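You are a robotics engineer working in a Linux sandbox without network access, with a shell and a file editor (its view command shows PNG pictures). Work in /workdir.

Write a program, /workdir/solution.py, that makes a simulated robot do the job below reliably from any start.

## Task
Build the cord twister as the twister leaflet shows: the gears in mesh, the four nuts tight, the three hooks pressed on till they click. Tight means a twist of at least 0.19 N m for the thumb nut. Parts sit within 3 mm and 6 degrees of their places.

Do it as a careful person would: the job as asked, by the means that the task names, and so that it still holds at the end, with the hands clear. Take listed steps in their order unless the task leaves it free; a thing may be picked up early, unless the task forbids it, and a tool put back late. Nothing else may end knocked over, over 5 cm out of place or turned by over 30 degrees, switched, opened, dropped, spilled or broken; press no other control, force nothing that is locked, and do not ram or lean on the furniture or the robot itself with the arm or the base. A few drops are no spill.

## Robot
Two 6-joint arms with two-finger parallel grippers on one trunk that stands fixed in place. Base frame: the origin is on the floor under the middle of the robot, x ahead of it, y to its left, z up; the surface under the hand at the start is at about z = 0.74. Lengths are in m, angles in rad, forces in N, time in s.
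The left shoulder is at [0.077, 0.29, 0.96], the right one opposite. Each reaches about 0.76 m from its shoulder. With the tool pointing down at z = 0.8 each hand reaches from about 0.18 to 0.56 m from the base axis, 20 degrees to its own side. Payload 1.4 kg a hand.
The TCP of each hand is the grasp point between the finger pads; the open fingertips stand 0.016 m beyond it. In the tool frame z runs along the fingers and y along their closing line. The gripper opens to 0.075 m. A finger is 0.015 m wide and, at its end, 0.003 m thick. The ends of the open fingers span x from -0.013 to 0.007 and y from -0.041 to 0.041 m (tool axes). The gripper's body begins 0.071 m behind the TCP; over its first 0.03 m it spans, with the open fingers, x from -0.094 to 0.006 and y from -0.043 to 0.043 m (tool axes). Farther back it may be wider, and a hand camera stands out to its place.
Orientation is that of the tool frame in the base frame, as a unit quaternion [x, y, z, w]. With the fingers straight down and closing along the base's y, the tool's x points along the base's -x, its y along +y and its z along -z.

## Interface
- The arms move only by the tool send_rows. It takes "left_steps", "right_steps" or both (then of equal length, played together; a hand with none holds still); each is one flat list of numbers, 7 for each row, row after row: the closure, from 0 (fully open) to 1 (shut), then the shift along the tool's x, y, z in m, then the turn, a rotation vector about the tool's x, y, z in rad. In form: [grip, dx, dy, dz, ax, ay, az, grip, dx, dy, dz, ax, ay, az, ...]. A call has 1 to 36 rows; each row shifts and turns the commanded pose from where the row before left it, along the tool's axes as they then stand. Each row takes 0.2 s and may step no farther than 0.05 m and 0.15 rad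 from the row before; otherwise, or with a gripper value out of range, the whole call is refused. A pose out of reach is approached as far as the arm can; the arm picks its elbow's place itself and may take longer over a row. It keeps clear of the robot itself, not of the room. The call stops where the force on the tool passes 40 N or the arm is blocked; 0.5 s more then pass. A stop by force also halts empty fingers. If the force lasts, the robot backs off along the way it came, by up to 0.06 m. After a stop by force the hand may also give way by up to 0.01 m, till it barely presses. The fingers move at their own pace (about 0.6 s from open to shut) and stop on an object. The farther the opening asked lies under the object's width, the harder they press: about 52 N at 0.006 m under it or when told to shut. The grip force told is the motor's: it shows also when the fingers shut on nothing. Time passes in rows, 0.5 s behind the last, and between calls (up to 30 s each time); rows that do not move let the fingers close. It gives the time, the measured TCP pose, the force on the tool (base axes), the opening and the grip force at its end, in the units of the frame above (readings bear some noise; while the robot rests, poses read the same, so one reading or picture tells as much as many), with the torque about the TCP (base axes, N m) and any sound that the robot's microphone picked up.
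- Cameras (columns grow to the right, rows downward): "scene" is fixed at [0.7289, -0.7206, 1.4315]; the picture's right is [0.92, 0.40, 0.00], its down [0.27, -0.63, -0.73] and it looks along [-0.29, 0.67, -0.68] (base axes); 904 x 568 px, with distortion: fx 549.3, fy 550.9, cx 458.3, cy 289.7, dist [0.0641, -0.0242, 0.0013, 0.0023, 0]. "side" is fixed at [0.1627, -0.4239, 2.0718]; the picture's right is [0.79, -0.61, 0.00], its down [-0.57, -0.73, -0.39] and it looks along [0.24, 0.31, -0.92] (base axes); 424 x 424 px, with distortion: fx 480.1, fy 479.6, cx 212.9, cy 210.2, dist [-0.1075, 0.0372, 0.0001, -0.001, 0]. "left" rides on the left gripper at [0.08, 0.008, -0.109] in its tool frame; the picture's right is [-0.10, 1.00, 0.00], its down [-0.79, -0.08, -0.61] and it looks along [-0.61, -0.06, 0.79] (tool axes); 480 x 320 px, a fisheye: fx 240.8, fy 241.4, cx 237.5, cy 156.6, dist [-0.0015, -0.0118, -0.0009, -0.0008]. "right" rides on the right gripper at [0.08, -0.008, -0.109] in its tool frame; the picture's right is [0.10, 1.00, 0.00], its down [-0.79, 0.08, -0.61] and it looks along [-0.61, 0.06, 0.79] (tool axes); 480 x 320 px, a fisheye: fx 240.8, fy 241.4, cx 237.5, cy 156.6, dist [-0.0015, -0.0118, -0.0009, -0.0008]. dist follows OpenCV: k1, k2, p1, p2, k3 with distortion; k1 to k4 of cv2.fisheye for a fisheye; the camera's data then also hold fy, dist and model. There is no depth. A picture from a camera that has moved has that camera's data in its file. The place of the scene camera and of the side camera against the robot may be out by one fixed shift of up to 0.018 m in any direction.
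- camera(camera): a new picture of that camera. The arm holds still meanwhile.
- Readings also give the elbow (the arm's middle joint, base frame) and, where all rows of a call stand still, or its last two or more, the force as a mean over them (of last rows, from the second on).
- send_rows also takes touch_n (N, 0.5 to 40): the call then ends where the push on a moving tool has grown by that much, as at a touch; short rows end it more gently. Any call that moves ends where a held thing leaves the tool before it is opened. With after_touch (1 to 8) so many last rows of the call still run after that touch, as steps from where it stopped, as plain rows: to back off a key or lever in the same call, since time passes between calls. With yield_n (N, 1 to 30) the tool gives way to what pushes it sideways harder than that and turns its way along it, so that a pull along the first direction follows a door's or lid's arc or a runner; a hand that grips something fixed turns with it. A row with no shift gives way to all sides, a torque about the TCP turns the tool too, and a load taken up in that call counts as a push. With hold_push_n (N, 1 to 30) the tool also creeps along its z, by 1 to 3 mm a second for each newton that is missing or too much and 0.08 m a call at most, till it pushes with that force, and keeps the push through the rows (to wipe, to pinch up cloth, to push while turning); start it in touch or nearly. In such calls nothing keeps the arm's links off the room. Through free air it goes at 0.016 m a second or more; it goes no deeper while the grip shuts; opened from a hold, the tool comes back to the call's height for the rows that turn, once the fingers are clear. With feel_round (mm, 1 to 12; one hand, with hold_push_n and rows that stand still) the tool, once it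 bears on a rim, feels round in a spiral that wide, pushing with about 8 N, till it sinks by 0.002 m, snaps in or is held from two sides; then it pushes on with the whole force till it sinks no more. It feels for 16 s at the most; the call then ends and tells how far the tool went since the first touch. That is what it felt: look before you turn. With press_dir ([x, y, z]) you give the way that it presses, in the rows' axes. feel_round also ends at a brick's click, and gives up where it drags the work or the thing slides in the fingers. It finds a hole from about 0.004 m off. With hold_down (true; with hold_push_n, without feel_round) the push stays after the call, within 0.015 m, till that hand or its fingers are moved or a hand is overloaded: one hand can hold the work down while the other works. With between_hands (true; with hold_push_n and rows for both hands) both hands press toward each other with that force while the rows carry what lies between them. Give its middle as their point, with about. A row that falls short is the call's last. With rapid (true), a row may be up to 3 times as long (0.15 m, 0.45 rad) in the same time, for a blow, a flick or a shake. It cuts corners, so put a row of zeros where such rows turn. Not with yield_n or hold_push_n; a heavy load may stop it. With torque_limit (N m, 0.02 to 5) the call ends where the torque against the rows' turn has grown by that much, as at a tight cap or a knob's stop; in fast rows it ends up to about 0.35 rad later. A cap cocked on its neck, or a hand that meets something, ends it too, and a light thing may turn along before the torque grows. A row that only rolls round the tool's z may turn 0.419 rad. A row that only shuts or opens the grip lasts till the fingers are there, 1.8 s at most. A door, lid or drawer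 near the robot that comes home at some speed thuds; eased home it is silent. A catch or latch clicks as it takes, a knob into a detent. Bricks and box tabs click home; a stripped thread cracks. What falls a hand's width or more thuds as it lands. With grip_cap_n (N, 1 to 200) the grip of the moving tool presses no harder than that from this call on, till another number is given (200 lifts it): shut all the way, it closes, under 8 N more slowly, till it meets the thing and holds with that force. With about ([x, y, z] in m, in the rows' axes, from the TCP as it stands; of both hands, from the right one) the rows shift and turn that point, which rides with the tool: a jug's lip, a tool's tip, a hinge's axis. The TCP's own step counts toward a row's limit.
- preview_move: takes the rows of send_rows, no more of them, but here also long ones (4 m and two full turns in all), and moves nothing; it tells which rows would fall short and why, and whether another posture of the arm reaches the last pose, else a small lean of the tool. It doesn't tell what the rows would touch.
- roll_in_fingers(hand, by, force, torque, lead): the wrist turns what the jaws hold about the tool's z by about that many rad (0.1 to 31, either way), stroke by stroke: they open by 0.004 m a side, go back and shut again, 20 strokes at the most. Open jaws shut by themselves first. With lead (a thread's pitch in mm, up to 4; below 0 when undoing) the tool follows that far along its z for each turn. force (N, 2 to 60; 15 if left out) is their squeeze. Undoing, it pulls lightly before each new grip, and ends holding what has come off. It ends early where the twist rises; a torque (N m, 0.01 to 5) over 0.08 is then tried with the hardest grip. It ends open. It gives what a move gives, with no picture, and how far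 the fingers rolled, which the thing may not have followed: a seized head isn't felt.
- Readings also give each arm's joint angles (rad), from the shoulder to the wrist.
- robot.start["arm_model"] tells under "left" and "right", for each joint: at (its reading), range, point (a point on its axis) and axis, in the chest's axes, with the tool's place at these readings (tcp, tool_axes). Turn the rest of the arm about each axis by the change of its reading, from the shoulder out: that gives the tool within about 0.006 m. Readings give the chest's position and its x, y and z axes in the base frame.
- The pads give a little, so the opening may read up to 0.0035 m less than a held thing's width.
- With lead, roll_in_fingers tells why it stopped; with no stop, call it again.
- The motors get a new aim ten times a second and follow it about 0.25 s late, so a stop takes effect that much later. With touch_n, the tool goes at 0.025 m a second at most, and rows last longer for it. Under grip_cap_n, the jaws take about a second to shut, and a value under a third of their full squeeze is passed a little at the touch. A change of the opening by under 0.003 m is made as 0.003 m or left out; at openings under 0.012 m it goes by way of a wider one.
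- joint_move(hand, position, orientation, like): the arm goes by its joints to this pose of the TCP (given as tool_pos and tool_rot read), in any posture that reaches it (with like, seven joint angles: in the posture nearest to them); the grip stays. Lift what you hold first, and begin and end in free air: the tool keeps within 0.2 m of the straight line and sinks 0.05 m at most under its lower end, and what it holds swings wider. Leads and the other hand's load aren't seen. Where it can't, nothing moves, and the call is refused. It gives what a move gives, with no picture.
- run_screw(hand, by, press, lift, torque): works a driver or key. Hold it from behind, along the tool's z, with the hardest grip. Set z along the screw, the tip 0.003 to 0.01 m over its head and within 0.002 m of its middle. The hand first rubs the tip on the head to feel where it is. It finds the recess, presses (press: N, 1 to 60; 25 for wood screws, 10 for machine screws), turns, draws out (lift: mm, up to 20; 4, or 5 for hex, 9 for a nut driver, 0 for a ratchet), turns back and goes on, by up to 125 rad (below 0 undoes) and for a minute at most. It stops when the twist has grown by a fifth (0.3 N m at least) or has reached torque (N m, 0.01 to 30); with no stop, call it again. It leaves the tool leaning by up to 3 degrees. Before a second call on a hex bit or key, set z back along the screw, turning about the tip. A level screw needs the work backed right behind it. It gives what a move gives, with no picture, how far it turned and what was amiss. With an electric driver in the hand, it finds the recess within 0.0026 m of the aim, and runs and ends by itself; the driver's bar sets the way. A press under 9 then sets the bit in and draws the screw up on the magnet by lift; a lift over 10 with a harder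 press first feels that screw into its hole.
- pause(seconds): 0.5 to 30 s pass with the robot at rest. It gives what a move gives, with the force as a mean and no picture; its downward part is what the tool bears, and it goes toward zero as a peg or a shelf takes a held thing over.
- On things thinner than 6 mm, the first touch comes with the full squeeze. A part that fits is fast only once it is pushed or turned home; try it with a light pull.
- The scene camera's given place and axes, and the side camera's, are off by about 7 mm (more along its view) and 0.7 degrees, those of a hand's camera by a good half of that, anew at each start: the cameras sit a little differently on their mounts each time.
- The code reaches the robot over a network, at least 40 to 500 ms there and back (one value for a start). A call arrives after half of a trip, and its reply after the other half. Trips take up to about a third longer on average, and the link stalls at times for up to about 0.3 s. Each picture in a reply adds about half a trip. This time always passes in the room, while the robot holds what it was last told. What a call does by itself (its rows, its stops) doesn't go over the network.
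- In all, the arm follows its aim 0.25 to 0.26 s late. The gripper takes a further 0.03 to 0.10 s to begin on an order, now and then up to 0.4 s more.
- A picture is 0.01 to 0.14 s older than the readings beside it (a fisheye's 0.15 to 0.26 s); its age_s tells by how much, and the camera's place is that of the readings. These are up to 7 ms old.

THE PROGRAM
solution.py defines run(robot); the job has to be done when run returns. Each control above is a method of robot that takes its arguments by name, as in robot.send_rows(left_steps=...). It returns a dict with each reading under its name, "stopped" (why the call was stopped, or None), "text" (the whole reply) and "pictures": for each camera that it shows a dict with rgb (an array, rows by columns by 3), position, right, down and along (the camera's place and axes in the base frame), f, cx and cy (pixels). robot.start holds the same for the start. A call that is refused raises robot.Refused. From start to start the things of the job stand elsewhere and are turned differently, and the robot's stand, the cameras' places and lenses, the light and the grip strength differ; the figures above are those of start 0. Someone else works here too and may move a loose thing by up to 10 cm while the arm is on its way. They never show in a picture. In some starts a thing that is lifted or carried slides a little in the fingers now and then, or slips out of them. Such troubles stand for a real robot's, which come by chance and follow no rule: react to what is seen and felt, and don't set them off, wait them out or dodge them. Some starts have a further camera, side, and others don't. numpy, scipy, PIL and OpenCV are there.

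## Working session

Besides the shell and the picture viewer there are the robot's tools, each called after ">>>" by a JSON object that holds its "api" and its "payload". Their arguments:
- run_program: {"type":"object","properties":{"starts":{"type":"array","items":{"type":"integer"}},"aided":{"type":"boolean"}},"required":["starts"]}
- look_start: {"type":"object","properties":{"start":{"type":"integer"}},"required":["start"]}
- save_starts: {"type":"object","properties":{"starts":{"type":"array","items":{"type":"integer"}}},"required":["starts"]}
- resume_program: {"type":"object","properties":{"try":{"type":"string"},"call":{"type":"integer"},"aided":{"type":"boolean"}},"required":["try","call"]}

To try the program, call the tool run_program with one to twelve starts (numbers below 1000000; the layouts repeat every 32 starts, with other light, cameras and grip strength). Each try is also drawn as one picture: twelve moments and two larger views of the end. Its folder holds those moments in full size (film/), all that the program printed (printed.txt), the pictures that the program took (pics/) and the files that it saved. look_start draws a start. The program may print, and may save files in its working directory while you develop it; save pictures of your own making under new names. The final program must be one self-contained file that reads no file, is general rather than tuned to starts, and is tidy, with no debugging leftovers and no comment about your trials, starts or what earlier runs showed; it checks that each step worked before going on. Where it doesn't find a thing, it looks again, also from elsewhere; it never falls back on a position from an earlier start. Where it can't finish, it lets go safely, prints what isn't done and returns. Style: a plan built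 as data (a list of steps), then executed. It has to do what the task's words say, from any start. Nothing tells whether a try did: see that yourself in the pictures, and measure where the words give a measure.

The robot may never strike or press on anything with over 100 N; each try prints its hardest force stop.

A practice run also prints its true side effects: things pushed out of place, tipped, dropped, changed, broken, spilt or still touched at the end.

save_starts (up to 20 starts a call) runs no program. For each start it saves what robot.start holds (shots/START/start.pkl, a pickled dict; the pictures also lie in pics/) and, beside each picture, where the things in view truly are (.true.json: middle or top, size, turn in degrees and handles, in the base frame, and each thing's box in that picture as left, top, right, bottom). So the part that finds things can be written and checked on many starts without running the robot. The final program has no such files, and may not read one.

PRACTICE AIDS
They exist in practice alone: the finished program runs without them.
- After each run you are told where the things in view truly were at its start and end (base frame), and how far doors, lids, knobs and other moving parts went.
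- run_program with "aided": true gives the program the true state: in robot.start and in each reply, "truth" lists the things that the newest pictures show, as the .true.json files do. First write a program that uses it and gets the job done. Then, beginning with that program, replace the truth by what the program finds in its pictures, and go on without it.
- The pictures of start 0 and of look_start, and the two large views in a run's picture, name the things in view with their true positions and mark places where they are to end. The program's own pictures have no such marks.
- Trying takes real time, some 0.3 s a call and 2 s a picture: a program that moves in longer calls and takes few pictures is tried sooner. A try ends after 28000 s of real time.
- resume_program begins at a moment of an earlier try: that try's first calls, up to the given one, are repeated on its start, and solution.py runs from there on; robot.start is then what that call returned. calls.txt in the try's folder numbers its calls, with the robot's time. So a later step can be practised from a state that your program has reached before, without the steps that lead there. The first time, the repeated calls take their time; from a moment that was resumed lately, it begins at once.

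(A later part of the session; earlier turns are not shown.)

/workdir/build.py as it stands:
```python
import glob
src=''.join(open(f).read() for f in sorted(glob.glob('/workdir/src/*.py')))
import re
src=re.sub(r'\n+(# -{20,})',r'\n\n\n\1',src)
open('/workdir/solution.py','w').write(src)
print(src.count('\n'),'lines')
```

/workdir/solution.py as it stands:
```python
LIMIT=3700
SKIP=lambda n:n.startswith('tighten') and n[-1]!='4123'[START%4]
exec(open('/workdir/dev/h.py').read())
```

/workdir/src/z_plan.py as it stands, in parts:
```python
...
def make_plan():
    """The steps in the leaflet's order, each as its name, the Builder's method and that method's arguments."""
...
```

```bash
cd /workdir && for s in 91 79; do echo "#### $s"; grep -v "^#" runs/041_start$s/log.txt | grep "== check\|!!!\|PUSH worth\|DO PUSH\|ENTER False\|SLID False" | sed 's/  */ /g; s/\[ /[/g' | grep -v "DO PUSH" | cut -c1-135 | awk '/checkpoint/{c=$0;next}{if(c){print substr(c,1,60);c=""};print}' ; done
```

```text
#### 91
== checkpoint 3 call 185 fetch the parts from behind the bas
 PUSH worth 1.0 spacer at [146. -62. -30.] 1s None
 PUSH worth 412.0 spacer at [146. -62. -30.] 0s right gap 0.0065 tilt 63.0 q [16. 82. 41. -2. 4. 73.] by [-0. -120. 0.] rod 59.0
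 PUSH worth 101.0 hook at [111. 187. -21.] 1s left gap 0.075 tilt 54.0 q [-1. 78. 40. 9. -26. -64.] by [-104. 60. 0.] rod None
 PUSH worth 104.0 hook at [128. 47. -19.] 1s left gap 0.075 tilt 63.0 q [-20. 82. 35. -3. -12. 54.] by [19. 72. 0.] rod None
 PUSH worth 384.0 spacer at [145. -179. -30.] 1s right gap 0.0065 tilt 57.0 q [15. 71. 49. 11. -22. 43.] by [-0. -105. 0.] rod 22.0
 PUSH worth 50.0 hook at [129. 57. -25.] 1s right gap 0.0065 tilt 72.0 q [24. 76. 54. -15. 28. -43.] by [10. 17. 0.] rod 40.0
 PUSH worth 72.0 spacer at [132. -244. -30.] 2s right gap 0.0065 tilt 63.0 q [15. 65. 63. -2. -28. 19.] by [-0. -90. 0.] rod 18.0
 PUSH worth 69.0 hook at [124. 68. -29.] 1s left gap 0.075 tilt 63.0 q [-14. 80. 42. -6. -27. -46.] by [16. 58. 0.] rod None
 PUSH worth 220.0 spacer at [144. -330. -30.] 1s right gap 0.0065 tilt 66.0 q [10. 72. 59. -11. -20. -35.] by [-85. -85. 0.] rod 44.0
 PUSH worth 92.0 hook at [130. 99. -29.] 1s left gap 0.075 tilt 63.0 q [-10. 85. 33. -1. -28. -57.] by [0. 120. 0.] rod None
 PUSH worth 94.0 spacer at [64. -384. -30.] 1s right gap 0.0065 tilt 57.0 q [-15. 62. 85. -18. 18. 88.] by [-74. -74. 0.] rod 71.0
 PUSH worth 164.0 hook at [132. 127. -25.] 1s left gap 0.075 tilt 63.0 q [-17. 80. 44. -10. 2. 59.] by [0. 90. 0.] rod None
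 PUSH worth 167.0 hook at [130. 137. -29.] 1s left gap 0 tilt 51.0 q [-11. 81. 34. 14. -21. 29.] by [0. 90. 0.] rod None
 SLID False [9.9 5.8 17.8]mm [2. -2.5 0.1]deg rest 0.0
 PUSH worth 124.0 hook at [131. 155. -30.] 1s left gap 0.075 tilt 51.0 q [-13. 73. 47. 6. 9. 15.] by [27. 101. 0.] rod None
 PUSH worth 236.0 hook at [127. 184. -29.] 0s left gap 0.075 tilt 45.0 q [-9. 76. 38. 18. 8. 3.] by [0. 120. 0.] rod None
 PUSH worth 137.0 hook at [136. 288. -29.] 0s left gap 0 tilt 51.0 q [-1. 69. 61. -3. -18. 51.] by [0. 75. 0.] rod None
 PUSH worth 151.0 hook at [136. 319. -29.] 0s left gap 0 tilt 42.0 q [5. 79. 38. 18. 6. -80.] by [-116. 31. 0.] rod None
== checkpoint 4 call 535 mesh small gear 1 real 1232 cpu 247
 ENTER False [4.8 -2. 0.3]mm [-0.4 -0.9 -0.1]deg F [1.4 -0.2 -0.2]
== checkpoint 12 call 825 set nut 1 on real 1496 cpu 263 MB 
 ENTER False [3.9 -2.8 -0.8]mm [0.2 -0.6 -0.2]deg F [-2. 1.4 -1.1]
== checkpoint 13 call 870 set nut 2 on real 1545 cpu 266 MB 
!!! set nut 2 on: the thumb nut lies elsewhere than it seemed to
 ENTER False [4.1 3.4 -0.2]mm [0.8 -1.2 0.3]deg F [-1.8 -1.3 0.4]
 ENTER False [4.8 3.2 -0.5]mm [0.4 -0.6 0.1]deg F [-0.5 0.3 -0.3]
 ENTER False [7. 2.2 -0.9]mm [1.2 -1.9 0. ]deg F [-2. -0.2 4.8]
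 ENTER False [6.9 0.6 -1. ]mm [1. -2.4 -0.2]deg F [-0.2 -1. 3.3]
== checkpoint 14 call 974 set nut 3 on real 1659 cpu 270 MB 
!!! set nut 3 on: the thumb nut is not where it was
== checkpoint 16 call 1078 set nut 4 on real 1849 cpu 277 MB
 PUSH worth 66.0 thumb nut at [125. -238. -31.] 1s right gap 0 tilt 42.0 q [9. 72. 54. 19. -16. 108.] by [30. -52. 0.] rod None
 PUSH worth 139.0 thumb nut at [154. -283. -28.] 0s right gap 0 tilt 57.0 q [4. 85. 36. 7. -10. 70.] by [-53. -91. 0.] rod None
 PUSH worth 111.0 thumb nut at [133. -335. -26.] 0s right gap 0.075 tilt 66.0 q [4. 81. 44. -4. -26. -20.] by [-60. -104. 0.] rod None
 PUSH worth 65.0 thumb nut at [75. -436. -26.] 0s right gap 0 tilt 42.0 q [-19. 76. 50. 18. 14. 97.] by [-78. 45. 0.] rod None
 ENTER False [-1.9 -2.1 -0.9]mm [-1. -1.6 -0.4]deg F [-0.4 0.9 3.6]
 ENTER False [2.3 -1.1 -0.6]mm [-1. -1.5 -0.1]deg F [-1.8 0. 4.5]
 ENTER False [2.5 -2.1 -1.6]mm [-1. -1.7 0.4]deg F [-1.7 0.8 6.2]
!!! set nut 4 on: the nut is the other way up
== checkpoint 18 call 1303 press hook 2 on real 2107 cpu 319
 ENTER False [2.5 -0.9 -2.6]mm [-0.9 -1.5 0.8]deg F [-0.3 0.8 1. ]
#### 79
== checkpoint 3 call 178 fetch the parts from behind the bas
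 PUSH worth 29.0 hook at [121. 178. -21.] 3s left gap 0 tilt 33.0 q [-2. 71. 43. 34. -17. 81.] by [0. 75. 0.] rod None
 PUSH worth 269.0 hook at [138. 53. -29.] 0s left gap 0.075 tilt 57.0 q [-17. 80. 39. 0. 6. 59.] by [0. 105. 0.] rod None
 PUSH worth 139.0 hook at [132. 138. -29.] 1s left gap 0.075 tilt 45.0 q [-6. 70. 50. 11. 2. 24.] by [19. 72. 0.] rod None
 PUSH worth 61.0 hook at [137. 188. -29.] 1s left gap 0.075 tilt 57.0 q [6. 68. 59. 7. -41. 14.] by [21. 21. 0.] rod None
 PUSH worth 48.0 hook at [146. 195. -30.] 1s left gap 0 tilt 57.0 q [8. 69. 60. 5. -42. 76.] by [26. 15. 0.] rod None
 PUSH worth 65.0 hook at [160. 205. -30.] 0s left gap 0 tilt 54.0 q [10. 75. 58. -6. -24. -74.] by [21. 21. 0.] rod None
 PUSH worth 127.0 hook at [170. 213. -29.] 0s left gap 0 tilt 51.0 q [1. 74. 49. 3. -7. 20.] by [12. 43. 0.] rod None
 PUSH worth 231.0 hook at [179. 240. -29.] 0s left gap 0.075 tilt 60.0 q [0. 81. 38. -1. 15. 18.] by [-31. 116. 0.] rod None
 PUSH worth 218.0 hook at [158. 339. -30.] 0s left gap 0 tilt 60.0 q [10. 81. 48. -9. 24. -84.] by [-116. 31. 0.] rod None
 PUSH worth 147.0 hook at [121. 347. -27.] 1s left gap 0 tilt 51.0 q [12. 73. 54. 1. 21. -75.] by [-116. 31. 0.] rod None
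 PUSH worth 141.0 hook at [90. 356. -30.] 0s left gap 0 tilt 42.0 q [16. 71. 55. 10. 9. -66.] by [-116. 31. 0.] rod None
== checkpoint 6 call 381 mesh small gear 3 real 884 cpu 169 
 ENTER False [7.5 -5.3 -2.1]mm [-1.2 -1.5 -0.3]deg F [-2.3 0.1 15.6]
== checkpoint 12 call 616 set nut 1 on real 1131 cpu 181 MB 
!!! set nut 1 on: the left hand did not get to its place: stopped in row 5 (left hand): the held thing left the tool; the commanded pos
 ENTER False [3.9 -1.1 0. ]mm [-0.5 -0.9 -0.2]deg F [1. 0.6 0.7]
 ENTER False [5.9 -2.7 -0.9]mm [-0.8 -1.8 -0.3]deg F [-0.6 -0.3 3.8]
 ENTER False [-4.3 2.6 1.8]mm [0.4 2. 0.6]deg F [1. 0.9 -0.3]
== checkpoint 13 call 733 set nut 2 on real 1269 cpu 199 MB 
 ENTER False [6.3 -3.5 -0.5]mm [-0.8 -1.3 0.5]deg F [-0.2 0.5 8.1]
 ENTER False [5.7 -2.2 -1.7]mm [-1.1 -2.1 0. ]deg F [-5.2 2.5 7.9]
 ENTER False [5. -2. -0.1]mm [0. -1.1 -0. ]deg F [-2.4 1. 0. ]
 ENTER False [5. -1.4 -0.5]mm [-0.5 -0.9 0.1]deg F [0.4 -0.2 5.5]
== checkpoint 14 call 832 set nut 3 on real 1390 cpu 202 MB 
 ENTER False [3.9 -2.3 1. ]mm [-0.4 -1. -0.1]deg F [-1.3 0.6 0.3]
== checkpoint 17 call 965 press hook 1 on real 1618 cpu 208 
 ENTER False [5.9 -1. -0.6]mm [-0.6 -1.8 0.5]deg F [-1.3 0.4 2.1]
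== checkpoint 18 call 1045 press hook 2 on real 1713 cpu 215
 ENTER False [0.4 -0.4 -2.6]mm [-0.1 -0.1 0.1]deg F [1.1 -0.8 7.8]
 ENTER False [0.6 -1.2 -2.5]mm [0.2 0.1 -0.1]deg F [1.3 -0.2 8.6]
== checkpoint 19 call 1141 press hook 3 on real 1822 cpu 224
 PUSH worth 286.0 hook at [141. 246. -30.] 0s left gap 0.075 tilt 57.0 q [6. 69. 62. -11. -10. 33.] by [0. 105. 0.] rod None
 ENTER False [2.6 -1.7 -0.9]mm [-0.5 -1. -0.2]deg F [0.1 0.9 7.1]
 ENTER False [2.1 0.2 -1.6]mm [0. -0.5 0.2]deg F [-0.6 0.6 8.6]
```

```bash
cd /workdir && sed -n 1,58p src/c_shape.py && cat src/h_calibrate.py && python build.py && python -c "
import ast,sys
ast.parse(open('/workdir/solution.py').read())
import importlib.util,time
t=time.time();s=importlib.util.spec_from_file_location('sol','/workdir/solution.py');m=importlib.util.module_from_spec(s);s.loader.exec_module(m);print(time.time()-t,[p[0] for p in m.make_plan()])
" && grep -n "open(\|pickle\|import " solution.py
```

```text
# ---------------------------------------------------------------- shapes

WIRE_RADIUS = 1.0 * MM


def box(low, high):
    return np.array(list(itertools.product(*zip(low, high))), float)


def path_marks(points, spacing=2.0):
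    """Evenly spread points with their directions along a polyline."""
    points = np.asarray(points, float)
    lengths = np.r_[0, np.cumsum(np.linalg.norm(np.diff(points, axis=0), axis=1))]
    count = max(2, int(round(lengths[-1] / spacing)))
    at = (np.arange(count) + 0.5) * lengths[-1] / count
    piece = np.searchsorted(lengths, at) - 1
    direction = unit(points[piece + 1] - points[piece])
    return np.c_[points[piece] + direction * (at - lengths[piece])[:, None], direction]


def ring_marks(x, y, z, radius, spacing=2.0):
    count = max(10, int(2 * np.pi * radius / spacing))
    angle = (np.arange(count) + 0.5) * 2 * np.pi / count
    cos, sin = np.cos(angle), np.sin(angle)
    return np.c_[x + radius * cos, y + radius * sin, z + 0 * cos, -sin, cos, 0 * cos]


def square_marks(half_x, half_y, z, spacing=4.0):
    corners = [(half_x * a, half_y * b, z) for a, b in ((1, 1), (-1, 1), (-1, -1), (1, -1), (1, 1))]
    return np.vstack([path_marks(corners[i:i + 2], spacing)[1:-1] for i in range(4)])


class Shape:
    """A solid of upright cylinders (x, y, bottom, top, radius) and convex hulls, given in mm.

    marks are points and directions of its sharp edges, and sides the cylinders whose outline shows.
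    wire is the middle line of a thin wire on it. bulk is a plainer shape around it, for keeping clear of it.
    """

    def __init__(self, cylinders=(), hulls=(), marks=(), sides=None, wire=None, bulk=None):
        self.bulk = bulk or self
        self.wire = np.zeros((0, 6)) if wire is None else path_marks(wire) * [MM, MM, MM, 1, 1, 1]
        self.cylinders = np.array(cylinders, float).reshape(-1, 5) * MM
        self.sides = self.cylinders if sides is None else np.array(sides, float).reshape(-1, 5) * MM
        self.corners = [np.array(corners, float) * MM for corners in hulls]
        self.hulls = [np.unique(ConvexHull(c).equations.round(7), axis=0) for c in self.corners]
        self.marks = np.vstack([np.zeros((0, 6)), *marks]) * [MM, MM, MM, 1, 1, 1]
        rims = [ring_marks(x, y, z, r, 5 * MM)[:, :3] for x, y, low, top, r in self.cylinders
                for z in np.linspace(low, top, 2 + int((top - low) / 0.012))]
        self.skin = np.vstack(rims + self.corners + [self.wire[:, :3]])
        self.low, self.high = self.skin.min(0), self.skin.max(0)
        self.middle = (self.low + self.high) / 2
        self.radius = np.linalg.norm(self.skin - self.middle, axis=1).max()

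    def edges(self, eye):
        across = np.c_[WIRE_RADIUS * unit(np.cross(self.wire[:, 3:], eye - self.wire[:, :3])), 0 * self.wire[:, 3:]]
        found = [self.marks, self.wire + across, self.wire - across]

# ---------------------------------------------------------------- calibration

def find_base(shot):
    """The base as this shot alone places it, found by its brown bushes on green; None if it is not seen."""
    def matched(guess):
        body = fit(Body(BASE, guess, spread(10 * MM, 3 * DEG)), [shot], sigmas=(5, 4, 3, 2, 1.5, 1, 1))
        return shot.match(body)[0], body

    red, green, blue = np.moveaxis(shot.image, -1, 0)
    brown = ((red - green) / (red + green + blue + 20) > 0.05) & (red > 1.3 * blue)
    plate = (green > 1.08 * red) & (green > 0.92 * blue)
    count, labels, stats, centres = cv2.connectedComponentsWithStats(brown.astype(np.uint8))
    spots = []
    for k in range(1, count):
        if 12 < stats[k, 4] < 1500:
            inner, outer = (cv2.dilate(np.uint8(labels == k), np.ones((n, n), np.uint8)) for n in (5, 9))
            if plate[outer > inner].mean() > 0.4:
                spots.append(centres[k])
    if len(spots) < 4:
        return None
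    spots = shot.on_level(spots, PLATE_LEVEL + 8 * MM)
    found = []
    for centre in spots:
        arms = spots[np.argsort(np.linalg.norm(spots - centre, axis=1))[1:4]] - centre
        star = np.mean(np.exp(3j * heading(arms)))
        scales = np.linalg.norm(arms, axis=1) / (SHAFT_CIRCLE * MM)
        if abs(star) > 0.75 and np.all(abs(np.log(scales)) < 0.4):
            place = shot.eye + (centre - shot.eye) / scales.mean() - 8 * MM * UP
            found += [matched(pose(about("z", yaw), place)) for yaw in np.angle(star) / 3 + np.radians([0, 120, 240])]
    score, body = max(found, key=lambda entry: entry[0], default=(0, None))
    if 0 < score < 0.7:
        leans = 4 * DEG * ring_marks(0, 0, 0, 1)[::2, :3]
        found += [matched(swung(body.frame, body.frame[:3, 3], lean)) for lean in [0 * UP, *leans]]
        score, body = max(found, key=lambda entry: entry[0])
    return body if score > 0.3 else None


def calibrate(hands, shots):
    """Finds the errors of the arms, the camera mounts and the base's pose that agree with all views of the base.

    Gives the base, and how many views of each hand at least agree with it. The shots are placed anew.
    """
    views = [(shot, body) for shot, body in zip(shots, map(find_base, shots)) if body]
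    base = consensus([body for _, body in views])
    records = [(shot.hand, shot.hand.arm.joints(shot.reading), inverse(shot.frame) @ body.frame,
                np.linalg.cholesky(np.linalg.inv(body.doubt + spread(0.5 * MM, 0.12 * DEG))).T)
               for shot, body in views if abs(difference(body.frame, base.frame)[5]) < 20 * DEG]
    mounts = [find_mount(hand, [shot for shot in shots if shot.hand is hand]) for hand in hands]

    def adopt(x):
        for hand, (mount, _), own in zip(hands, mounts, x[4:].reshape(2, -1)):
            hand.offsets, hand.stand = own[:6], swung(pose(place=own[8:11]), hand.arm.root, [*own[6:8], 0])
            hand.stretch, hand.mount = pose(place=own[11] * UP), nudged(mount, own[12:])
        return nudged(base.frame, [*x[:3], 0, 0, x[3]])

    def view_misses(x):
        frame = adopt(x)
        return np.array([weight @ difference(hand.frame_at(joints) @ hand.mount @ seen, frame)
                         for hand, joints, seen, weight in records])

    arm_doubt = np.diag(np.r_[np.radians([0.6, 0.8, 0.8, 2.5, 2.5, 2.5, 0.3, 0.8]), np.array([8, 2, 1, 4]) * MM] ** 2)
    known = np.linalg.inv(block_diag(np.diag(np.r_[0.1, 0.1, 0.3 * MM, 1] ** 2),
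                                     arm_doubt, mounts[0][1], arm_doubt, mounts[1][1]))
    x = np.zeros(len(known))
    for strictness in [0.5] * 8 + [1] * 2:
        misses, slopes = jacobian(view_misses, x)
        weights = (1 + (misses ** 2).sum(1) / 16) ** -strictness
        x = x - np.linalg.solve(known + np.einsum("v,vij,vik->jk", weights, slopes, slopes),
                                known @ x + np.einsum("v,vij,vi->j", weights, slopes, misses))
    agreeing = [record[0] for record, miss in zip(records, view_misses(x)) if np.linalg.norm(miss) < 8]
    for shot in shots:
        shot.hand.place_shot(shot)
    return Body(BASE, adopt(x), spread(0.7 * MM, 0.15 * DEG)), min(map(agreeing.count, hands))


def consensus(bases):
    """The upright pose that most sightings of the base agree on."""
    frames = np.array([body.frame for body in bases])
    yaws = heading(frames[:, :3, 0])
    yaw = yaws[abs(wrap(yaws[:, None] - yaws)).sum(1).argmin()]
    alike = abs(wrap(yaws - yaw)) < 10 * DEG
    place = [*np.median(frames[alike, :2, 3], 0), PLATE_LEVEL]
    return Body(BASE, pose(about("z", yaw + np.median(wrap(yaws[alike] - yaw))), place))
2589 lines
4.177509546279907 ['find the base', 'find the parts', 'set the drive gear in', 'fetch the parts from behind the base', 'mesh small gear 1', 'mesh small gear 2', 'mesh small gear 3', 'slide spacer 1 on', 'slide spacer 2 on', 'slide spacer 3 on', 'slide spacer 4 on', 'put the cover on', 'set nut 1 on', 'tighten nut 1', 'set nut 2 on', 'tighten nut 2', 'set nut 3 on', 'tighten nut 3', 'set nut 4 on', 'tighten nut 4', 'press hook 1 on', 'press hook 2 on', 'press hook 3 on']
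2:import copy
3:import functools
4:import itertools
6:import cv2
7:import numpy as np
8:from scipy.linalg import block_diag
9:from scipy.ndimage import map_coordinates
10:from scipy.spatial import ConvexHull
11:from scipy.spatial.transform import Rotation
```

>>> {"api": "run_program", "payload": {"starts": [100,101,102,103,104,105,106,107,108,109,110], "aided": false}}

```text
start 100: the program ran to its end; ended at 2171 s after 1211 calls; force stops 0; side effects: none; picture: runs/042_start100/film.png
truly, at the start (base frame, m): drive gear middle [0.461, 0.038, 0.783], turned 97.0 degrees; small gear middle [0.565, 0.29, 0.8], turned -90.0 degrees; small gear middle [0.505, 0.29, 0.8], turned -90.0 degrees; small gear middle [0.445, 0.29, 0.8], turned -90.0 degrees; spacer middle [0.533, 0.249, 0.766], turned -105.0 degrees; spacer middle [0.556, 0.004, 0.766], turned -31.0 degrees; spacer middle [0.48, -0.196, 0.766], turned -116.0 degrees; spacer middle [0.474, -0.237, 0.758], turned -179.0 degrees; gear cover middle [0.622, -0.107, 0.775], turned -90.0 degrees; thumb nut middle [0.372, 0.043, 0.747], turned -50.0 degrees; thumb nut middle [0.397, 0.257, 0.755], turned 162.0 degrees; thumb nut middle [0.539, -0.193, 0.755], turned 6.0 degrees; thumb nut middle [0.425, -0.271, 0.747], turned 90.0 degrees; strand hook middle [0.606, 0.394, 0.756], turned 137.0 degrees; strand hook middle [0.361, 0.175, 0.749], turned 6.0 degrees; strand hook middle [0.762, 0.368, 0.749], turned -171.0 degrees
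truly, at the end (base frame, m): drive gear middle [0.591, 0.114, 0.791], turned 171.0 degrees; small gear middle [0.632, 0.114, 0.805], turned -122.0 degrees; small gear middle [0.571, 0.15, 0.805], turned -102.0 degrees; small gear middle [0.571, 0.079, 0.805], turned -112.0 degrees; spacer middle [0.649, 0.172, 0.796], turned 164.0 degrees; spacer middle [0.648, 0.056, 0.796], turned -40.0 degrees; spacer middle [0.534, 0.172, 0.796], turned -85.0 degrees; spacer middle [0.533, 0.057, 0.796], turned -152.0 degrees; gear cover middle [0.592, 0.114, 0.825], turned -90.0 degrees; thumb nut middle [0.533, 0.172, 0.825], turned -102.0 degrees; thumb nut middle [0.649, 0.172, 0.825], turned 123.0 degrees; thumb nut middle [0.649, 0.056, 0.825], turned -12.0 degrees; thumb nut middle [0.533, 0.056, 0.825], turned 83.0 degrees; strand hook middle [0.571, 0.15, 0.842], turned 36.0 degrees; strand hook middle [0.631, 0.114, 0.842], turned 145.0 degrees; strand hook middle [0.57, 0.079, 0.842], turned 168.0 degrees
set the drive gear in: the drive gear sits askew in the fingers
press hook 2 on: the left hand did not get to its place: stopped in row 21 (left hand): the held thing left the tool; the commanded pose is now the measured one
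The cord twister is built.

start 101: the program ran to its end; ended at 2012 s after 1096 calls; force stops 0; side effects: none; picture: runs/042_start101/film.png
truly, at the start (base frame, m): drive gear middle [0.539, 0.395, 0.783], turned 103.0 degrees; small gear middle [0.415, 0.29, 0.8], turned -90.0 degrees; small gear middle [0.355, 0.29, 0.8], turned -90.0 degrees; small gear middle [0.295, 0.29, 0.8], turned -90.0 degrees; spacer middle [0.373, -0.033, 0.766], turned 15.0 degrees; spacer middle [0.323, -0.025, 0.766], turned -96.0 degrees; spacer middle [0.312, -0.184, 0.766], turned 34.0 degrees; spacer middle [0.307, -0.138, 0.766], turned 159.0 degrees; gear cover middle [0.472, -0.107, 0.775], turned -90.0 degrees; thumb nut middle [0.322, 0.023, 0.755], turned -70.0 degrees; thumb nut middle [0.229, 0.132, 0.751], turned 63.0 degrees; thumb nut middle [0.341, -0.265, 0.747], turned 42.0 degrees; thumb nut middle [0.396, -0.224, 0.747], turned -177.0 degrees; strand hook middle [0.257, 0.218, 0.756], turned 117.0 degrees; strand hook middle [0.284, 0.355, 0.756], turned -38.0 degrees; strand hook middle [0.274, 0.397, 0.756], turned 25.0 degrees
truly, at the end (base frame, m): drive gear middle [0.44, 0.115, 0.791], turned 141.0 degrees; small gear middle [0.48, 0.115, 0.805], turned -10.0 degrees; small gear middle [0.42, 0.15, 0.805], turned -110.0 degrees; small gear middle [0.42, 0.08, 0.805], turned -121.0 degrees; spacer middle [0.498, 0.173, 0.796], turned 40.0 degrees; spacer middle [0.497, 0.057, 0.796], turned -77.0 degrees; spacer middle [0.382, 0.057, 0.796], turned 64.0 degrees; spacer middle [0.382, 0.174, 0.796], turned -162.0 degrees; gear cover middle [0.44, 0.115, 0.825], turned -90.0 degrees; thumb nut middle [0.498, 0.173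, 0.825], turned 36.0 degrees; thumb nut middle [0.382, 0.057, 0.825], turned -5.0 degrees; thumb nut middle [0.382, 0.173, 0.825], turned 94.0 degrees; thumb nut middle [0.498, 0.057, 0.825], turned 122.0 degrees; strand hook middle [0.42, 0.08, 0.842], turned 16.0 degrees; strand hook middle [0.48, 0.114, 0.842], turned -94.0 degrees; strand hook middle [0.42, 0.15, 0.842], turned -3.0 degrees
set the drive gear in: the left hand did not get to its place: stopped in row 5 (left hand): the held thing left the tool; the commanded pose is now the measured one
The cord twister is built.

start 102: the program ran to its end; ended at 2060 s after 1117 calls; force stops 0; side effects: none; picture: runs/042_start102/film.png
truly, at the start (base frame, m): drive gear middle [0.459, 0.411, 0.783], turned 96.0 degrees; small gear middle [0.515, 0.29, 0.8], turned -90.0 degrees; small gear middle [0.455, 0.29, 0.8], turned -90.0 degrees; small gear middle [0.395, 0.29, 0.8], turned -90.0 degrees; spacer middle [0.4, 0.225, 0.766], turned 156.0 degrees; spacer middle [0.599, -0.006, 0.766], turned 100.0 degrees; spacer middle [0.456, -0.194, 0.766], turned -100.0 degrees; spacer middle [0.39, -0.14, 0.766], turned 175.0 degrees; gear cover middle [0.572, -0.107, 0.775], turned -90.0 degrees; thumb nut middle [0.328, -0.023, 0.751], turned -107.0 degrees; thumb nut middle [0.328, 0.065, 0.751], turned -65.0 degrees; thumb nut middle [0.335, -0.273, 0.747], turned 165.0 degrees; thumb nut middle [0.308, -0.092, 0.747], turned -117.0 degrees; strand hook middle [0.627, 0.377, 0.756], turned 166.0 degrees; strand hook middle [0.371, 0.357, 0.756], turned 59.0 degrees; strand hook middle [0.488, 0.234, 0.756], turned 31.0 degrees
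truly, at the end (base frame, m): drive gear middle [0.54, 0.115, 0.791], turned 79.0 degrees; small gear middle [0.581, 0.115, 0.805], turned -118.0 degrees; small gear middle [0.52, 0.149, 0.805], turned -7.0 degrees; small gear middle [0.52, 0.08, 0.805], turned 132.0 degrees; spacer middle [0.598, 0.057, 0.796], turned 146.0 degrees; spacer middle [0.599, 0.172, 0.796], turned 99.0 degrees; spacer middle [0.483, 0.057, 0.796], turned -69.0 degrees; spacer middle [0.483, 0.173, 0.796], turned -154.0 degrees; gear cover middle [0.54, 0.115, 0.825], turned -89.0 degrees; thumb nut middle [0.482, 0.173, 0.825], turned -64.0 degrees; thumb nut middle [0.598, 0.173, 0.825], turned -1.0 degrees; thumb nut middle [0.598, 0.057, 0.825], turned 168.0 degrees; thumb nut middle [0.482, 0.057, 0.825], turned -134.0 degrees; strand hook middle [0.581, 0.114, 0.842], turned -104.0 degrees; strand hook middle [0.52, 0.08, 0.842], turned 54.0 degrees; strand hook middle [0.52, 0.149, 0.842], turned -107.0 degrees
The cord twister is built.

start 103: the program ran to its end; ended at 1947 s after 1066 calls; force stops 0; side effects: none; picture: runs/042_start103/film.png
truly, at the start (base frame, m): drive gear middle [0.581, 0.222, 0.77], turned 176.0 degrees; small gear middle [0.465, 0.29, 0.8], turned -90.0 degrees; small gear middle [0.405, 0.29, 0.8], turned -90.0 degrees; small gear middle [0.345, 0.29, 0.8], turned -90.0 degrees; spacer middle [0.292, -0.017, 0.766], turned -21.0 degrees; spacer middle [0.59, 0.166, 0.766], turned 3.0 degrees; spacer middle [0.313, -0.17, 0.766], turned 28.0 degrees; spacer middle [0.426, -0.115, 0.766], turned -74.0 degrees; gear cover middle [0.522, -0.107, 0.775], turned -90.0 degrees; thumb nut middle [0.555, -0.022, 0.755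], turned 2.0 degrees; thumb nut middle [0.287, 0.049, 0.755], turned 135.0 degrees; thumb nut middle [0.306, -0.284, 0.747], turned -61.0 degrees; thumb nut middle [0.361, -0.253, 0.747], turned -33.0 degrees; strand hook middle [0.282, 0.25, 0.75], turned 128.0 degrees; strand hook middle [0.29, 0.309, 0.756], turned 166.0 degrees; strand hook middle [0.285, 0.337, 0.756], turned -91.0 degrees
truly, at the end (base frame, m): drive gear middle [0.489, 0.115, 0.791], turned -153.0 degrees; small gear middle [0.529, 0.115, 0.805], turned -118.0 degrees; small gear middle [0.468, 0.15, 0.805], turned -98.0 degrees; small gear middle [0.469, 0.079, 0.805], turned 163.0 degrees; spacer middle [0.431, 0.173, 0.796], turned 18.0 degrees; spacer middle [0.546, 0.173, 0.796], turned 13.0 degrees; spacer middle [0.431, 0.056, 0.796], turned 48.0 degrees; spacer middle [0.547, 0.058, 0.796], turned -55.0 degrees; gear cover middle [0.489, 0.115, 0.825], turned -89.0 degrees; thumb nut middle [0.546, 0.173, 0.825], turned -39.0 degrees; thumb nut middle [0.547, 0.057, 0.825], turned 123.0 degrees; thumb nut middle [0.431, 0.056, 0.825], turned -78.0 degrees; thumb nut middle [0.43, 0.172, 0.825], turned -56.0 degrees; strand hook middle [0.468, 0.15, 0.842], turned 151.0 degrees; strand hook middle [0.53, 0.115, 0.842], turned -28.0 degrees; strand hook middle [0.469, 0.08, 0.842], turned 126.0 degrees
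The cord twister is built.

start 104: the program ran to its end; ended at 2027 s after 1141 calls; force stops 0; side effects: none; picture: runs/042_start104/film.png
truly, at the start (base frame, m): drive gear middle [0.378, 0.437, 0.783], turned -73.0 degrees; small gear middle [0.515, 0.29, 0.8], turned -90.0 degrees; small gear middle [0.455, 0.29, 0.8], turned -90.0 degrees; small gear middle [0.395, 0.29, 0.8], turned -90.0 degrees; spacer middle [0.434, -0.07, 0.766], turned 82.0 degrees; spacer middle [0.354, 0.111, 0.766], turned 176.0 degrees; spacer middle [0.579, -0.26, 0.758], turned 156.0 degrees; spacer middle [0.47, -0.228, 0.748], turned 3.0 degrees; gear cover middle [0.572, -0.107, 0.775], turned -90.0 degrees; thumb nut middle [0.326, 0.069, 0.75], turned -140.0 degrees; thumb nut middle [0.349, -0.048, 0.755], turned 149.0 degrees; thumb nut middle [0.413, -0.252, 0.747], turned -100.0 degrees; thumb nut middle [0.427, -0.167, 0.755], turned 25.0 degrees; strand hook middle [0.575, 0.433, 0.756], turned -122.0 degrees; strand hook middle [0.461, 0.337, 0.756], turned 27.0 degrees; strand hook middle [0.517, 0.458, 0.75], turned 160.0 degrees
truly, at the end (base frame, m): drive gear middle [0.539, 0.114, 0.791], turned -101.0 degrees; small gear middle [0.579, 0.114, 0.805], turned -118.0 degrees; small gear middle [0.518, 0.149, 0.805], turned -10.0 degrees; small gear middle [0.519, 0.079, 0.805], turned -104.0 degrees; spacer middle [0.597, 0.056, 0.796], turned 102.0 degrees; spacer middle [0.596, 0.172, 0.796], turned -162.0 degrees; spacer middle [0.48, 0.056, 0.796], turned -174.0 degrees; spacer middle [0.481, 0.172, 0.796], turned -68.0 degrees; gear cover middle [0.539, 0.114, 0.825], turned -90.0 degrees; thumb nut middle [0.596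, 0.172, 0.825], turned 168.0 degrees; thumb nut middle [0.597, 0.056, 0.825], turned 147.0 degrees; thumb nut middle [0.481, 0.056, 0.825], turned -106.0 degrees; thumb nut middle [0.48, 0.172, 0.825], turned 49.0 degrees; strand hook middle [0.519, 0.079, 0.842], turned 109.0 degrees; strand hook middle [0.58, 0.114, 0.842], turned -36.0 degrees; strand hook middle [0.518, 0.149, 0.842], turned 81.0 degrees
set nut 1 on: the thumb nut sits askew in the fingers
set nut 3 on: the thumb nut is not where it was
The cord twister is built.

start 105: the program ran to its end; ended at 2073 s after 1037 calls; force stops 0; side effects: none; picture: runs/042_start105/film.png
truly, at the start (base frame, m): drive gear middle [0.658, 0.221, 0.783], turned -180.0 degrees; small gear middle [0.515, 0.14, 0.8], turned -90.0 degrees; small gear middle [0.455, 0.14, 0.8], turned -90.0 degrees; small gear middle [0.395, 0.14, 0.8], turned -90.0 degrees; spacer middle [0.362, 0.072, 0.766], turned 110.0 degrees; spacer middle [0.47, -0.137, 0.766], turned 103.0 degrees; spacer middle [0.583, -0.395, 0.758], turned -35.0 degrees; spacer middle [0.371, -0.393, 0.758], turned 51.0 degrees; gear cover middle [0.572, -0.257, 0.775], turned -90.0 degrees; thumb nut middle [0.349, 0.114, 0.755], turned -101.0 degrees; thumb nut middle [0.377, -0.131, 0.755], turned 73.0 degrees; thumb nut middle [0.486, -0.267, 0.755], turned 60.0 degrees; thumb nut middle [0.421, -0.41, 0.747], turned -14.0 degrees; strand hook middle [0.375, 0.005, 0.756], turned -152.0 degrees; strand hook middle [0.424, 0.194, 0.756], turned 178.0 degrees; strand hook middle [0.531, 0.267, 0.756], turned 33.0 degrees
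truly, at the end (base frame, m): drive gear middle [0.538, -0.037, 0.791], turned 133.0 degrees; small gear middle [0.579, -0.036, 0.805], turned -117.0 degrees; small gear middle [0.518, -0.002, 0.805], turned -99.0 degrees; small gear middle [0.519, -0.072, 0.805], turned -105.0 degrees; spacer middle [0.597, -0.095, 0.796], turned 79.0 degrees; spacer middle [0.597, 0.022, 0.796], turned 72.0 degrees; spacer middle [0.48, 0.021, 0.796], turned 4.0 degrees; spacer middle [0.481, -0.095, 0.796], turned 90.0 degrees; gear cover middle [0.538, -0.036, 0.825], turned -90.0 degrees; thumb nut middle [0.596, 0.022, 0.825], turned -165.0 degrees; thumb nut middle [0.48, 0.021, 0.825], turned 41.0 degrees; thumb nut middle [0.597, -0.094, 0.825], turned 51.0 degrees; thumb nut middle [0.481, -0.095, 0.825], turned 25.0 degrees; strand hook middle [0.579, -0.036, 0.842], turned 46.0 degrees; strand hook middle [0.519, -0.002, 0.842], turned 6.0 degrees; strand hook middle [0.519, -0.072, 0.842], turned -17.0 degrees
tighten nut 3: the fingers closed to 16 mm on the nut
set nut 4 on: the right hand was stopped: stopped in row 4 (right hand): the held thing left the tool; the commanded pose is now the measured one
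The cord twister is built.

start 106: the program ran to its end; ended at 2518 s after 1079 calls; force stops 0; side effects: none; picture: runs/042_start106/film.png
truly, at the start (base frame, m): drive gear middle [0.364, 0.048, 0.783], turned 148.0 degrees; small gear middle [0.515, 0.19, 0.8], turned -90.0 degrees; small gear middle [0.455, 0.19, 0.8], turned -90.0 degrees; small gear middle [0.395, 0.19, 0.8], turned -90.0 degrees; spacer middle [0.355, -0.016, 0.766], turned 148.0 degrees; spacer middle [0.675, -0.13, 0.758], turned -152.0 degrees; spacer middle [0.458, -0.348, 0.758], turned 106.0 degrees; spacer middle [0.409, -0.381, 0.758], turned 97.0 degrees; gear cover middle [0.572, -0.207, 0.775], turned -90.0 degrees; thumb nut middle [0.549, 0.13, 0.755], turned 112.0 degrees; thumb nut middle [0.38, -0.074, 0.755], turned 136.0 degrees; thumb nut middle [0.433, -0.261, 0.755], turned 105.0 degrees; thumb nut middle [0.507, -0.324, 0.747], turned 155.0 degrees; strand hook middle [0.539, 0.262, 0.756], turned -100.0 degrees; strand hook middle [0.592, 0.298, 0.756], turned 41.0 degrees; twister base middle [0.54, 0.015, 0.79], turned -90.0 degrees
truly, at the end (base frame, m): drive gear middle [0.54, 0.015, 0.791], turned -177.0 degrees; small gear middle [0.58, 0.014, 0.805], turned -111.0 degrees; small gear middle [0.52, 0.05, 0.805], turned -91.0 degrees; small gear middle [0.519, -0.02, 0.805], turned -101.0 degrees; spacer middle [0.597, -0.044, 0.796], turned 129.0 degrees; spacer middle [0.599, 0.073, 0.796], turned -113.0 degrees; spacer middle [0.483, 0.073, 0.796], turned 156.0 degrees; spacer middle [0.481, -0.043, 0.796], turned 136.0 degrees; gear cover middle [0.54, 0.014, 0.825], turned -90.0 degrees; thumb nut middle [0.598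, 0.072, 0.825], turned 64.0 degrees; thumb nut middle [0.597, -0.044, 0.825], turned 117.0 degrees; thumb nut middle [0.482, 0.073, 0.825], turned 109.0 degrees; thumb nut middle [0.481, -0.043, 0.825], turned -138.0 degrees; strand hook middle [0.58, 0.014, 0.842], turned -96.0 degrees; strand hook middle [0.52, 0.05, 0.842], turned 57.0 degrees; strand hook middle [0.519, -0.02, 0.842], turned -97.0 degrees
set nut 2 on: the thumb nut is not where it was
press hook 3 on: the left hand did not get to its place: stopped in row 4 (left hand): the held thing left the tool; the commanded pose is now the measured one
The cord twister is built.

start 107: the program ran to its end; ended at 2028 s after 1045 calls; force stops 0; side effects: none; picture: runs/042_start107/film.png
truly, at the start (base frame, m): drive gear middle [0.709, 0.383, 0.783], turned -69.0 degrees; small gear middle [0.565, 0.29, 0.8], turned -90.0 degrees; small gear middle [0.505, 0.29, 0.8], turned -90.0 degrees; small gear middle [0.445, 0.29, 0.8], turned -90.0 degrees; spacer middle [0.581, 0.007, 0.766], turned 16.0 degrees; spacer middle [0.371, -0.037, 0.758], turned 122.0 degrees; spacer middle [0.399, -0.273, 0.758], turned 117.0 degrees; spacer middle [0.393, -0.152, 0.766], turned -149.0 degrees; gear cover middle [0.622, -0.107, 0.775], turned -90.0 degrees; thumb nut middle [0.707, 0.006, 0.755], turned -47.0 degrees; thumb nut middle [0.418, 0.168, 0.755], turned 177.0 degrees; thumb nut middle [0.552, -0.223, 0.747], turned -5.0 degrees; thumb nut middle [0.469, -0.225, 0.747], turned -136.0 degrees; strand hook middle [0.487, 0.496, 0.748], turned -106.0 degrees; strand hook middle [0.625, 0.387, 0.756], turned -153.0 degrees; strand hook middle [0.392, 0.246, 0.756], turned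 121.0 degrees
truly, at the end (base frame, m): drive gear middle [0.591, 0.114, 0.791], turned -72.0 degrees; small gear middle [0.631, 0.114, 0.805], turned -104.0 degrees; small gear middle [0.57, 0.15, 0.805], turned -115.0 degrees; small gear middle [0.57, 0.079, 0.805], turned -125.0 degrees; spacer middle [0.648, 0.172, 0.796], turned 26.0 degrees; spacer middle [0.648, 0.057, 0.796], turned 152.0 degrees; spacer middle [0.532, 0.056, 0.796], turned 146.0 degrees; spacer middle [0.533, 0.172, 0.796], turned -106.0 degrees; gear cover middle [0.591, 0.115, 0.825], turned -90.0 degrees; thumb nut middle [0.533, 0.173, 0.825], turned -51.0 degrees; thumb nut middle [0.649, 0.172, 0.825], turned 145.0 degrees; thumb nut middle [0.532, 0.057, 0.825], turned -74.0 degrees; thumb nut middle [0.648, 0.056, 0.825], turned -146.0 degrees; strand hook middle [0.631, 0.114, 0.842], turned -86.0 degrees; strand hook middle [0.57, 0.079, 0.842], turned -78.0 degrees; strand hook middle [0.571, 0.15, 0.842], turned 33.0 degrees
The cord twister is built.

start 108: the program ran to its end; ended at 2416 s after 1184 calls; force stops 0; side effects: none; picture: runs/042_start108/film.png
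truly, at the start (base frame, m): drive gear middle [0.576, 0.142, 0.783], turned 85.0 degrees; small gear middle [0.465, 0.19, 0.8], turned -90.0 degrees; small gear middle [0.405, 0.19, 0.8], turned -90.0 degrees; small gear middle [0.345, 0.19, 0.8], turned -90.0 degrees; spacer middle [0.521, -0.1, 0.766], turned -14.0 degrees; spacer middle [0.559, -0.111, 0.766], turned 114.0 degrees; spacer middle [0.435, -0.358, 0.758], turned 164.0 degrees; spacer middle [0.381, -0.197, 0.766], turned -8.0 degrees; gear cover middle [0.522, -0.207, 0.775], turned -90.0 degrees; thumb nut middle [0.628, -0.188, 0.752], turned -52.0 degrees; thumb nut middle [0.384, 0.136, 0.755], turned -24.0 degrees; thumb nut middle [0.544, -0.373, 0.747], turned -135.0 degrees; thumb nut middle [0.278, -0.279, 0.751], turned 150.0 degrees; strand hook middle [0.358, 0.315, 0.756], turned 39.0 degrees; strand hook middle [0.349, 0.26, 0.756], turned -83.0 degrees; strand hook middle [0.467, 0.237, 0.756], turned 48.0 degrees
truly, at the end (base frame, m): drive gear middle [0.489, 0.016, 0.791], turned -5.0 degrees; small gear middle [0.53, 0.016, 0.805], turned -95.0 degrees; small gear middle [0.469, 0.051, 0.805], turned -166.0 degrees; small gear middle [0.469, -0.019, 0.805], turned 154.0 degrees; spacer middle [0.547, 0.073, 0.796], turned -5.0 degrees; spacer middle [0.547, -0.042, 0.796], turned 125.0 degrees; spacer middle [0.432, -0.042, 0.796], turned -153.0 degrees; spacer middle [0.43, 0.074, 0.796], turned 21.0 degrees; gear cover middle [0.49, 0.015, 0.825], turned -90.0 degrees; thumb nut middle [0.431, 0.074, 0.825], turned -36.0 degrees; thumb nut middle [0.547, 0.074, 0.825], turned -93.0 degrees; thumb nut middle [0.547, -0.042, 0.825], turned -145.0 degrees; thumb nut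 middle [0.431, -0.042, 0.825], turned 173.0 degrees; strand hook middle [0.469, 0.05, 0.842], turned -57.0 degrees; strand hook middle [0.53, 0.015, 0.842], turned -82.0 degrees; strand hook middle [0.469, -0.019, 0.842], turned 38.0 degrees
set nut 3 on: the nut is the other way up
press hook 2 on: the hook binds before it is down
The cord twister is built.

start 109: the program ran to its end; ended at 1993 s after 1095 calls; force stops 0; side effects: none; picture: runs/042_start109/film.png
truly, at the start (base frame, m): drive gear middle [0.594, 0.423, 0.783], turned 25.0 degrees; small gear middle [0.515, 0.29, 0.8], turned -90.0 degrees; small gear middle [0.455, 0.29, 0.8], turned -90.0 degrees; small gear middle [0.395, 0.29, 0.8], turned -90.0 degrees; spacer middle [0.516, 0.002, 0.766], turned -41.0 degrees; spacer middle [0.447, -0.002, 0.766], turned -73.0 degrees; spacer middle [0.372, -0.152, 0.766], turned 77.0 degrees; spacer middle [0.547, -0.274, 0.758], turned 95.0 degrees; gear cover middle [0.572, -0.107, 0.775], turned -90.0 degrees; thumb nut middle [0.356, 0.083, 0.755], turned 90.0 degrees; thumb nut middle [0.344, 0.142, 0.755], turned 18.0 degrees; thumb nut middle [0.368, -0.2, 0.755], turned -74.0 degrees; thumb nut middle [0.661, -0.092, 0.755], turned -2.0 degrees; strand hook middle [0.377, 0.446, 0.75], turned -18.0 degrees; strand hook middle [0.347, 0.387, 0.756], turned -35.0 degrees; strand hook middle [0.584, 0.369, 0.756], turned -97.0 degrees
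truly, at the end (base frame, m): drive gear middle [0.539, 0.114, 0.791], turned 18.0 degrees; small gear middle [0.58, 0.115, 0.805], turned -103.0 degrees; small gear middle [0.519, 0.149, 0.805], turned -24.0 degrees; small gear middle [0.519, 0.079, 0.805], turned 147.0 degrees; spacer middle [0.597, 0.173, 0.796], turned -31.0 degrees; spacer middle [0.598, 0.057, 0.796], turned -63.0 degrees; spacer middle [0.481, 0.172, 0.796], turned 118.0 degrees; spacer middle [0.481, 0.055, 0.796], turned 136.0 degrees; gear cover middle [0.54, 0.115, 0.825], turned -90.0 degrees; thumb nut middle [0.481, 0.172, 0.825], turned 80.0 degrees; thumb nut middle [0.597, 0.173, 0.825], turned -1.0 degrees; thumb nut middle [0.482, 0.056, 0.825], turned -86.0 degrees; thumb nut middle [0.598, 0.057, 0.825], turned -16.0 degrees; strand hook middle [0.519, 0.08, 0.842], turned 92.0 degrees; strand hook middle [0.58, 0.114, 0.842], turned -76.0 degrees; strand hook middle [0.519, 0.149, 0.842], turned 38.0 degrees
press hook 3 on: the hook is not where it was
The cord twister is built.

start 110: the program ran to its end; ended at 2229 s after 999 calls; force stops 0; side effects: none; picture: runs/042_start110/film.png
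truly, at the start (base frame, m): drive gear middle [0.441, 0.333, 0.783], turned 36.0 degrees; small gear middle [0.515, 0.24, 0.8], turned -90.0 degrees; small gear middle [0.455, 0.24, 0.8], turned -90.0 degrees; small gear middle [0.395, 0.24, 0.8], turned -90.0 degrees; spacer middle [0.32, 0.17, 0.758], turned 4.0 degrees; spacer middle [0.4, -0.013, 0.766], turned -79.0 degrees; spacer middle [0.44, -0.273, 0.758], turned 32.0 degrees; spacer middle [0.478, -0.332, 0.758], turned 159.0 degrees; gear cover middle [0.572, -0.157, 0.775], turned -90.0 degrees; thumb nut middle [0.365, 0.122, 0.755], turned -85.0 degrees; thumb nut middle [0.473, -0.12, 0.755], turned 7.0 degrees; thumb nut middle [0.328, -0.159, 0.751], turned -94.0 degrees; thumb nut middle [0.483, -0.19, 0.755], turned 56.0 degrees; strand hook middle [0.543, 0.312, 0.756], turned 92.0 degrees; strand hook middle [0.333, 0.25, 0.756], turned 29.0 degrees; strand hook middle [0.691, 0.293, 0.749], turned -153.0 degrees
truly, at the end (base frame, m): drive gear middle [0.54, 0.065, 0.791], turned 37.0 degrees; small gear middle [0.581, 0.065, 0.805], turned -104.0 degrees; small gear middle [0.52, 0.099, 0.805], turned -116.0 degrees; small gear middle [0.52, 0.029, 0.805], turned -98.0 degrees; spacer middle [0.599, 0.007, 0.796], turned -26.0 degrees; spacer middle [0.598, 0.122, 0.796], turned -59.0 degrees; spacer middle [0.482, 0.123, 0.796], turned 82.0 degrees; spacer middle [0.482, 0.006, 0.796], turned -161.0 degrees; gear cover middle [0.541, 0.064, 0.825], turned -89.0 degrees; thumb nut middle [0.598, 0.123, 0.825], turned -111.0 degrees; thumb nut middle [0.598, 0.007, 0.825], turned -18.0 degrees; thumb nut middle [0.482, 0.006, 0.825], turned 3.0 degrees; thumb nut middle [0.482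, 0.122, 0.825], turned 55.0 degrees; strand hook middle [0.52, 0.1, 0.842], turned 74.0 degrees; strand hook middle [0.581, 0.065, 0.842], turned -15.0 degrees; strand hook middle [0.521, 0.029, 0.842], turned -19.0 degrees
set nut 2 on: the thumb nut is not where it was
The cord twister is built.
```

```bash
cd /workdir && wc -l solution.py && head -20 solution.py && ls runs | tail -15 && ls runs/042_start105 && mkdir -p bak/12 && cp src/*.py solution.py bak/12/
```

```text
2589 solution.py
"""Builds the cord twister with two arms, guided by the hand cameras."""
import copy
import functools
import itertools

import cv2
import numpy as np
from scipy.linalg import block_diag
from scipy.ndimage import map_coordinates
from scipy.spatial import ConvexHull
from scipy.spatial.transform import Rotation

MM = 0.001
DEG = np.pi / 180
UP = np.array([0.0, 0.0, 1.0])


class Trouble(Exception):
    """A step did not work out; the message says what was seen or felt."""

041_start88
041_start91
041_start92
041_start94
042_start100
042_start101
042_start102
042_start103
042_start104
042_start105
042_start106
042_start107
042_start108
042_start109
042_start110
calls.txt
film
film.png
pics
printed.txt
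solution.py
```

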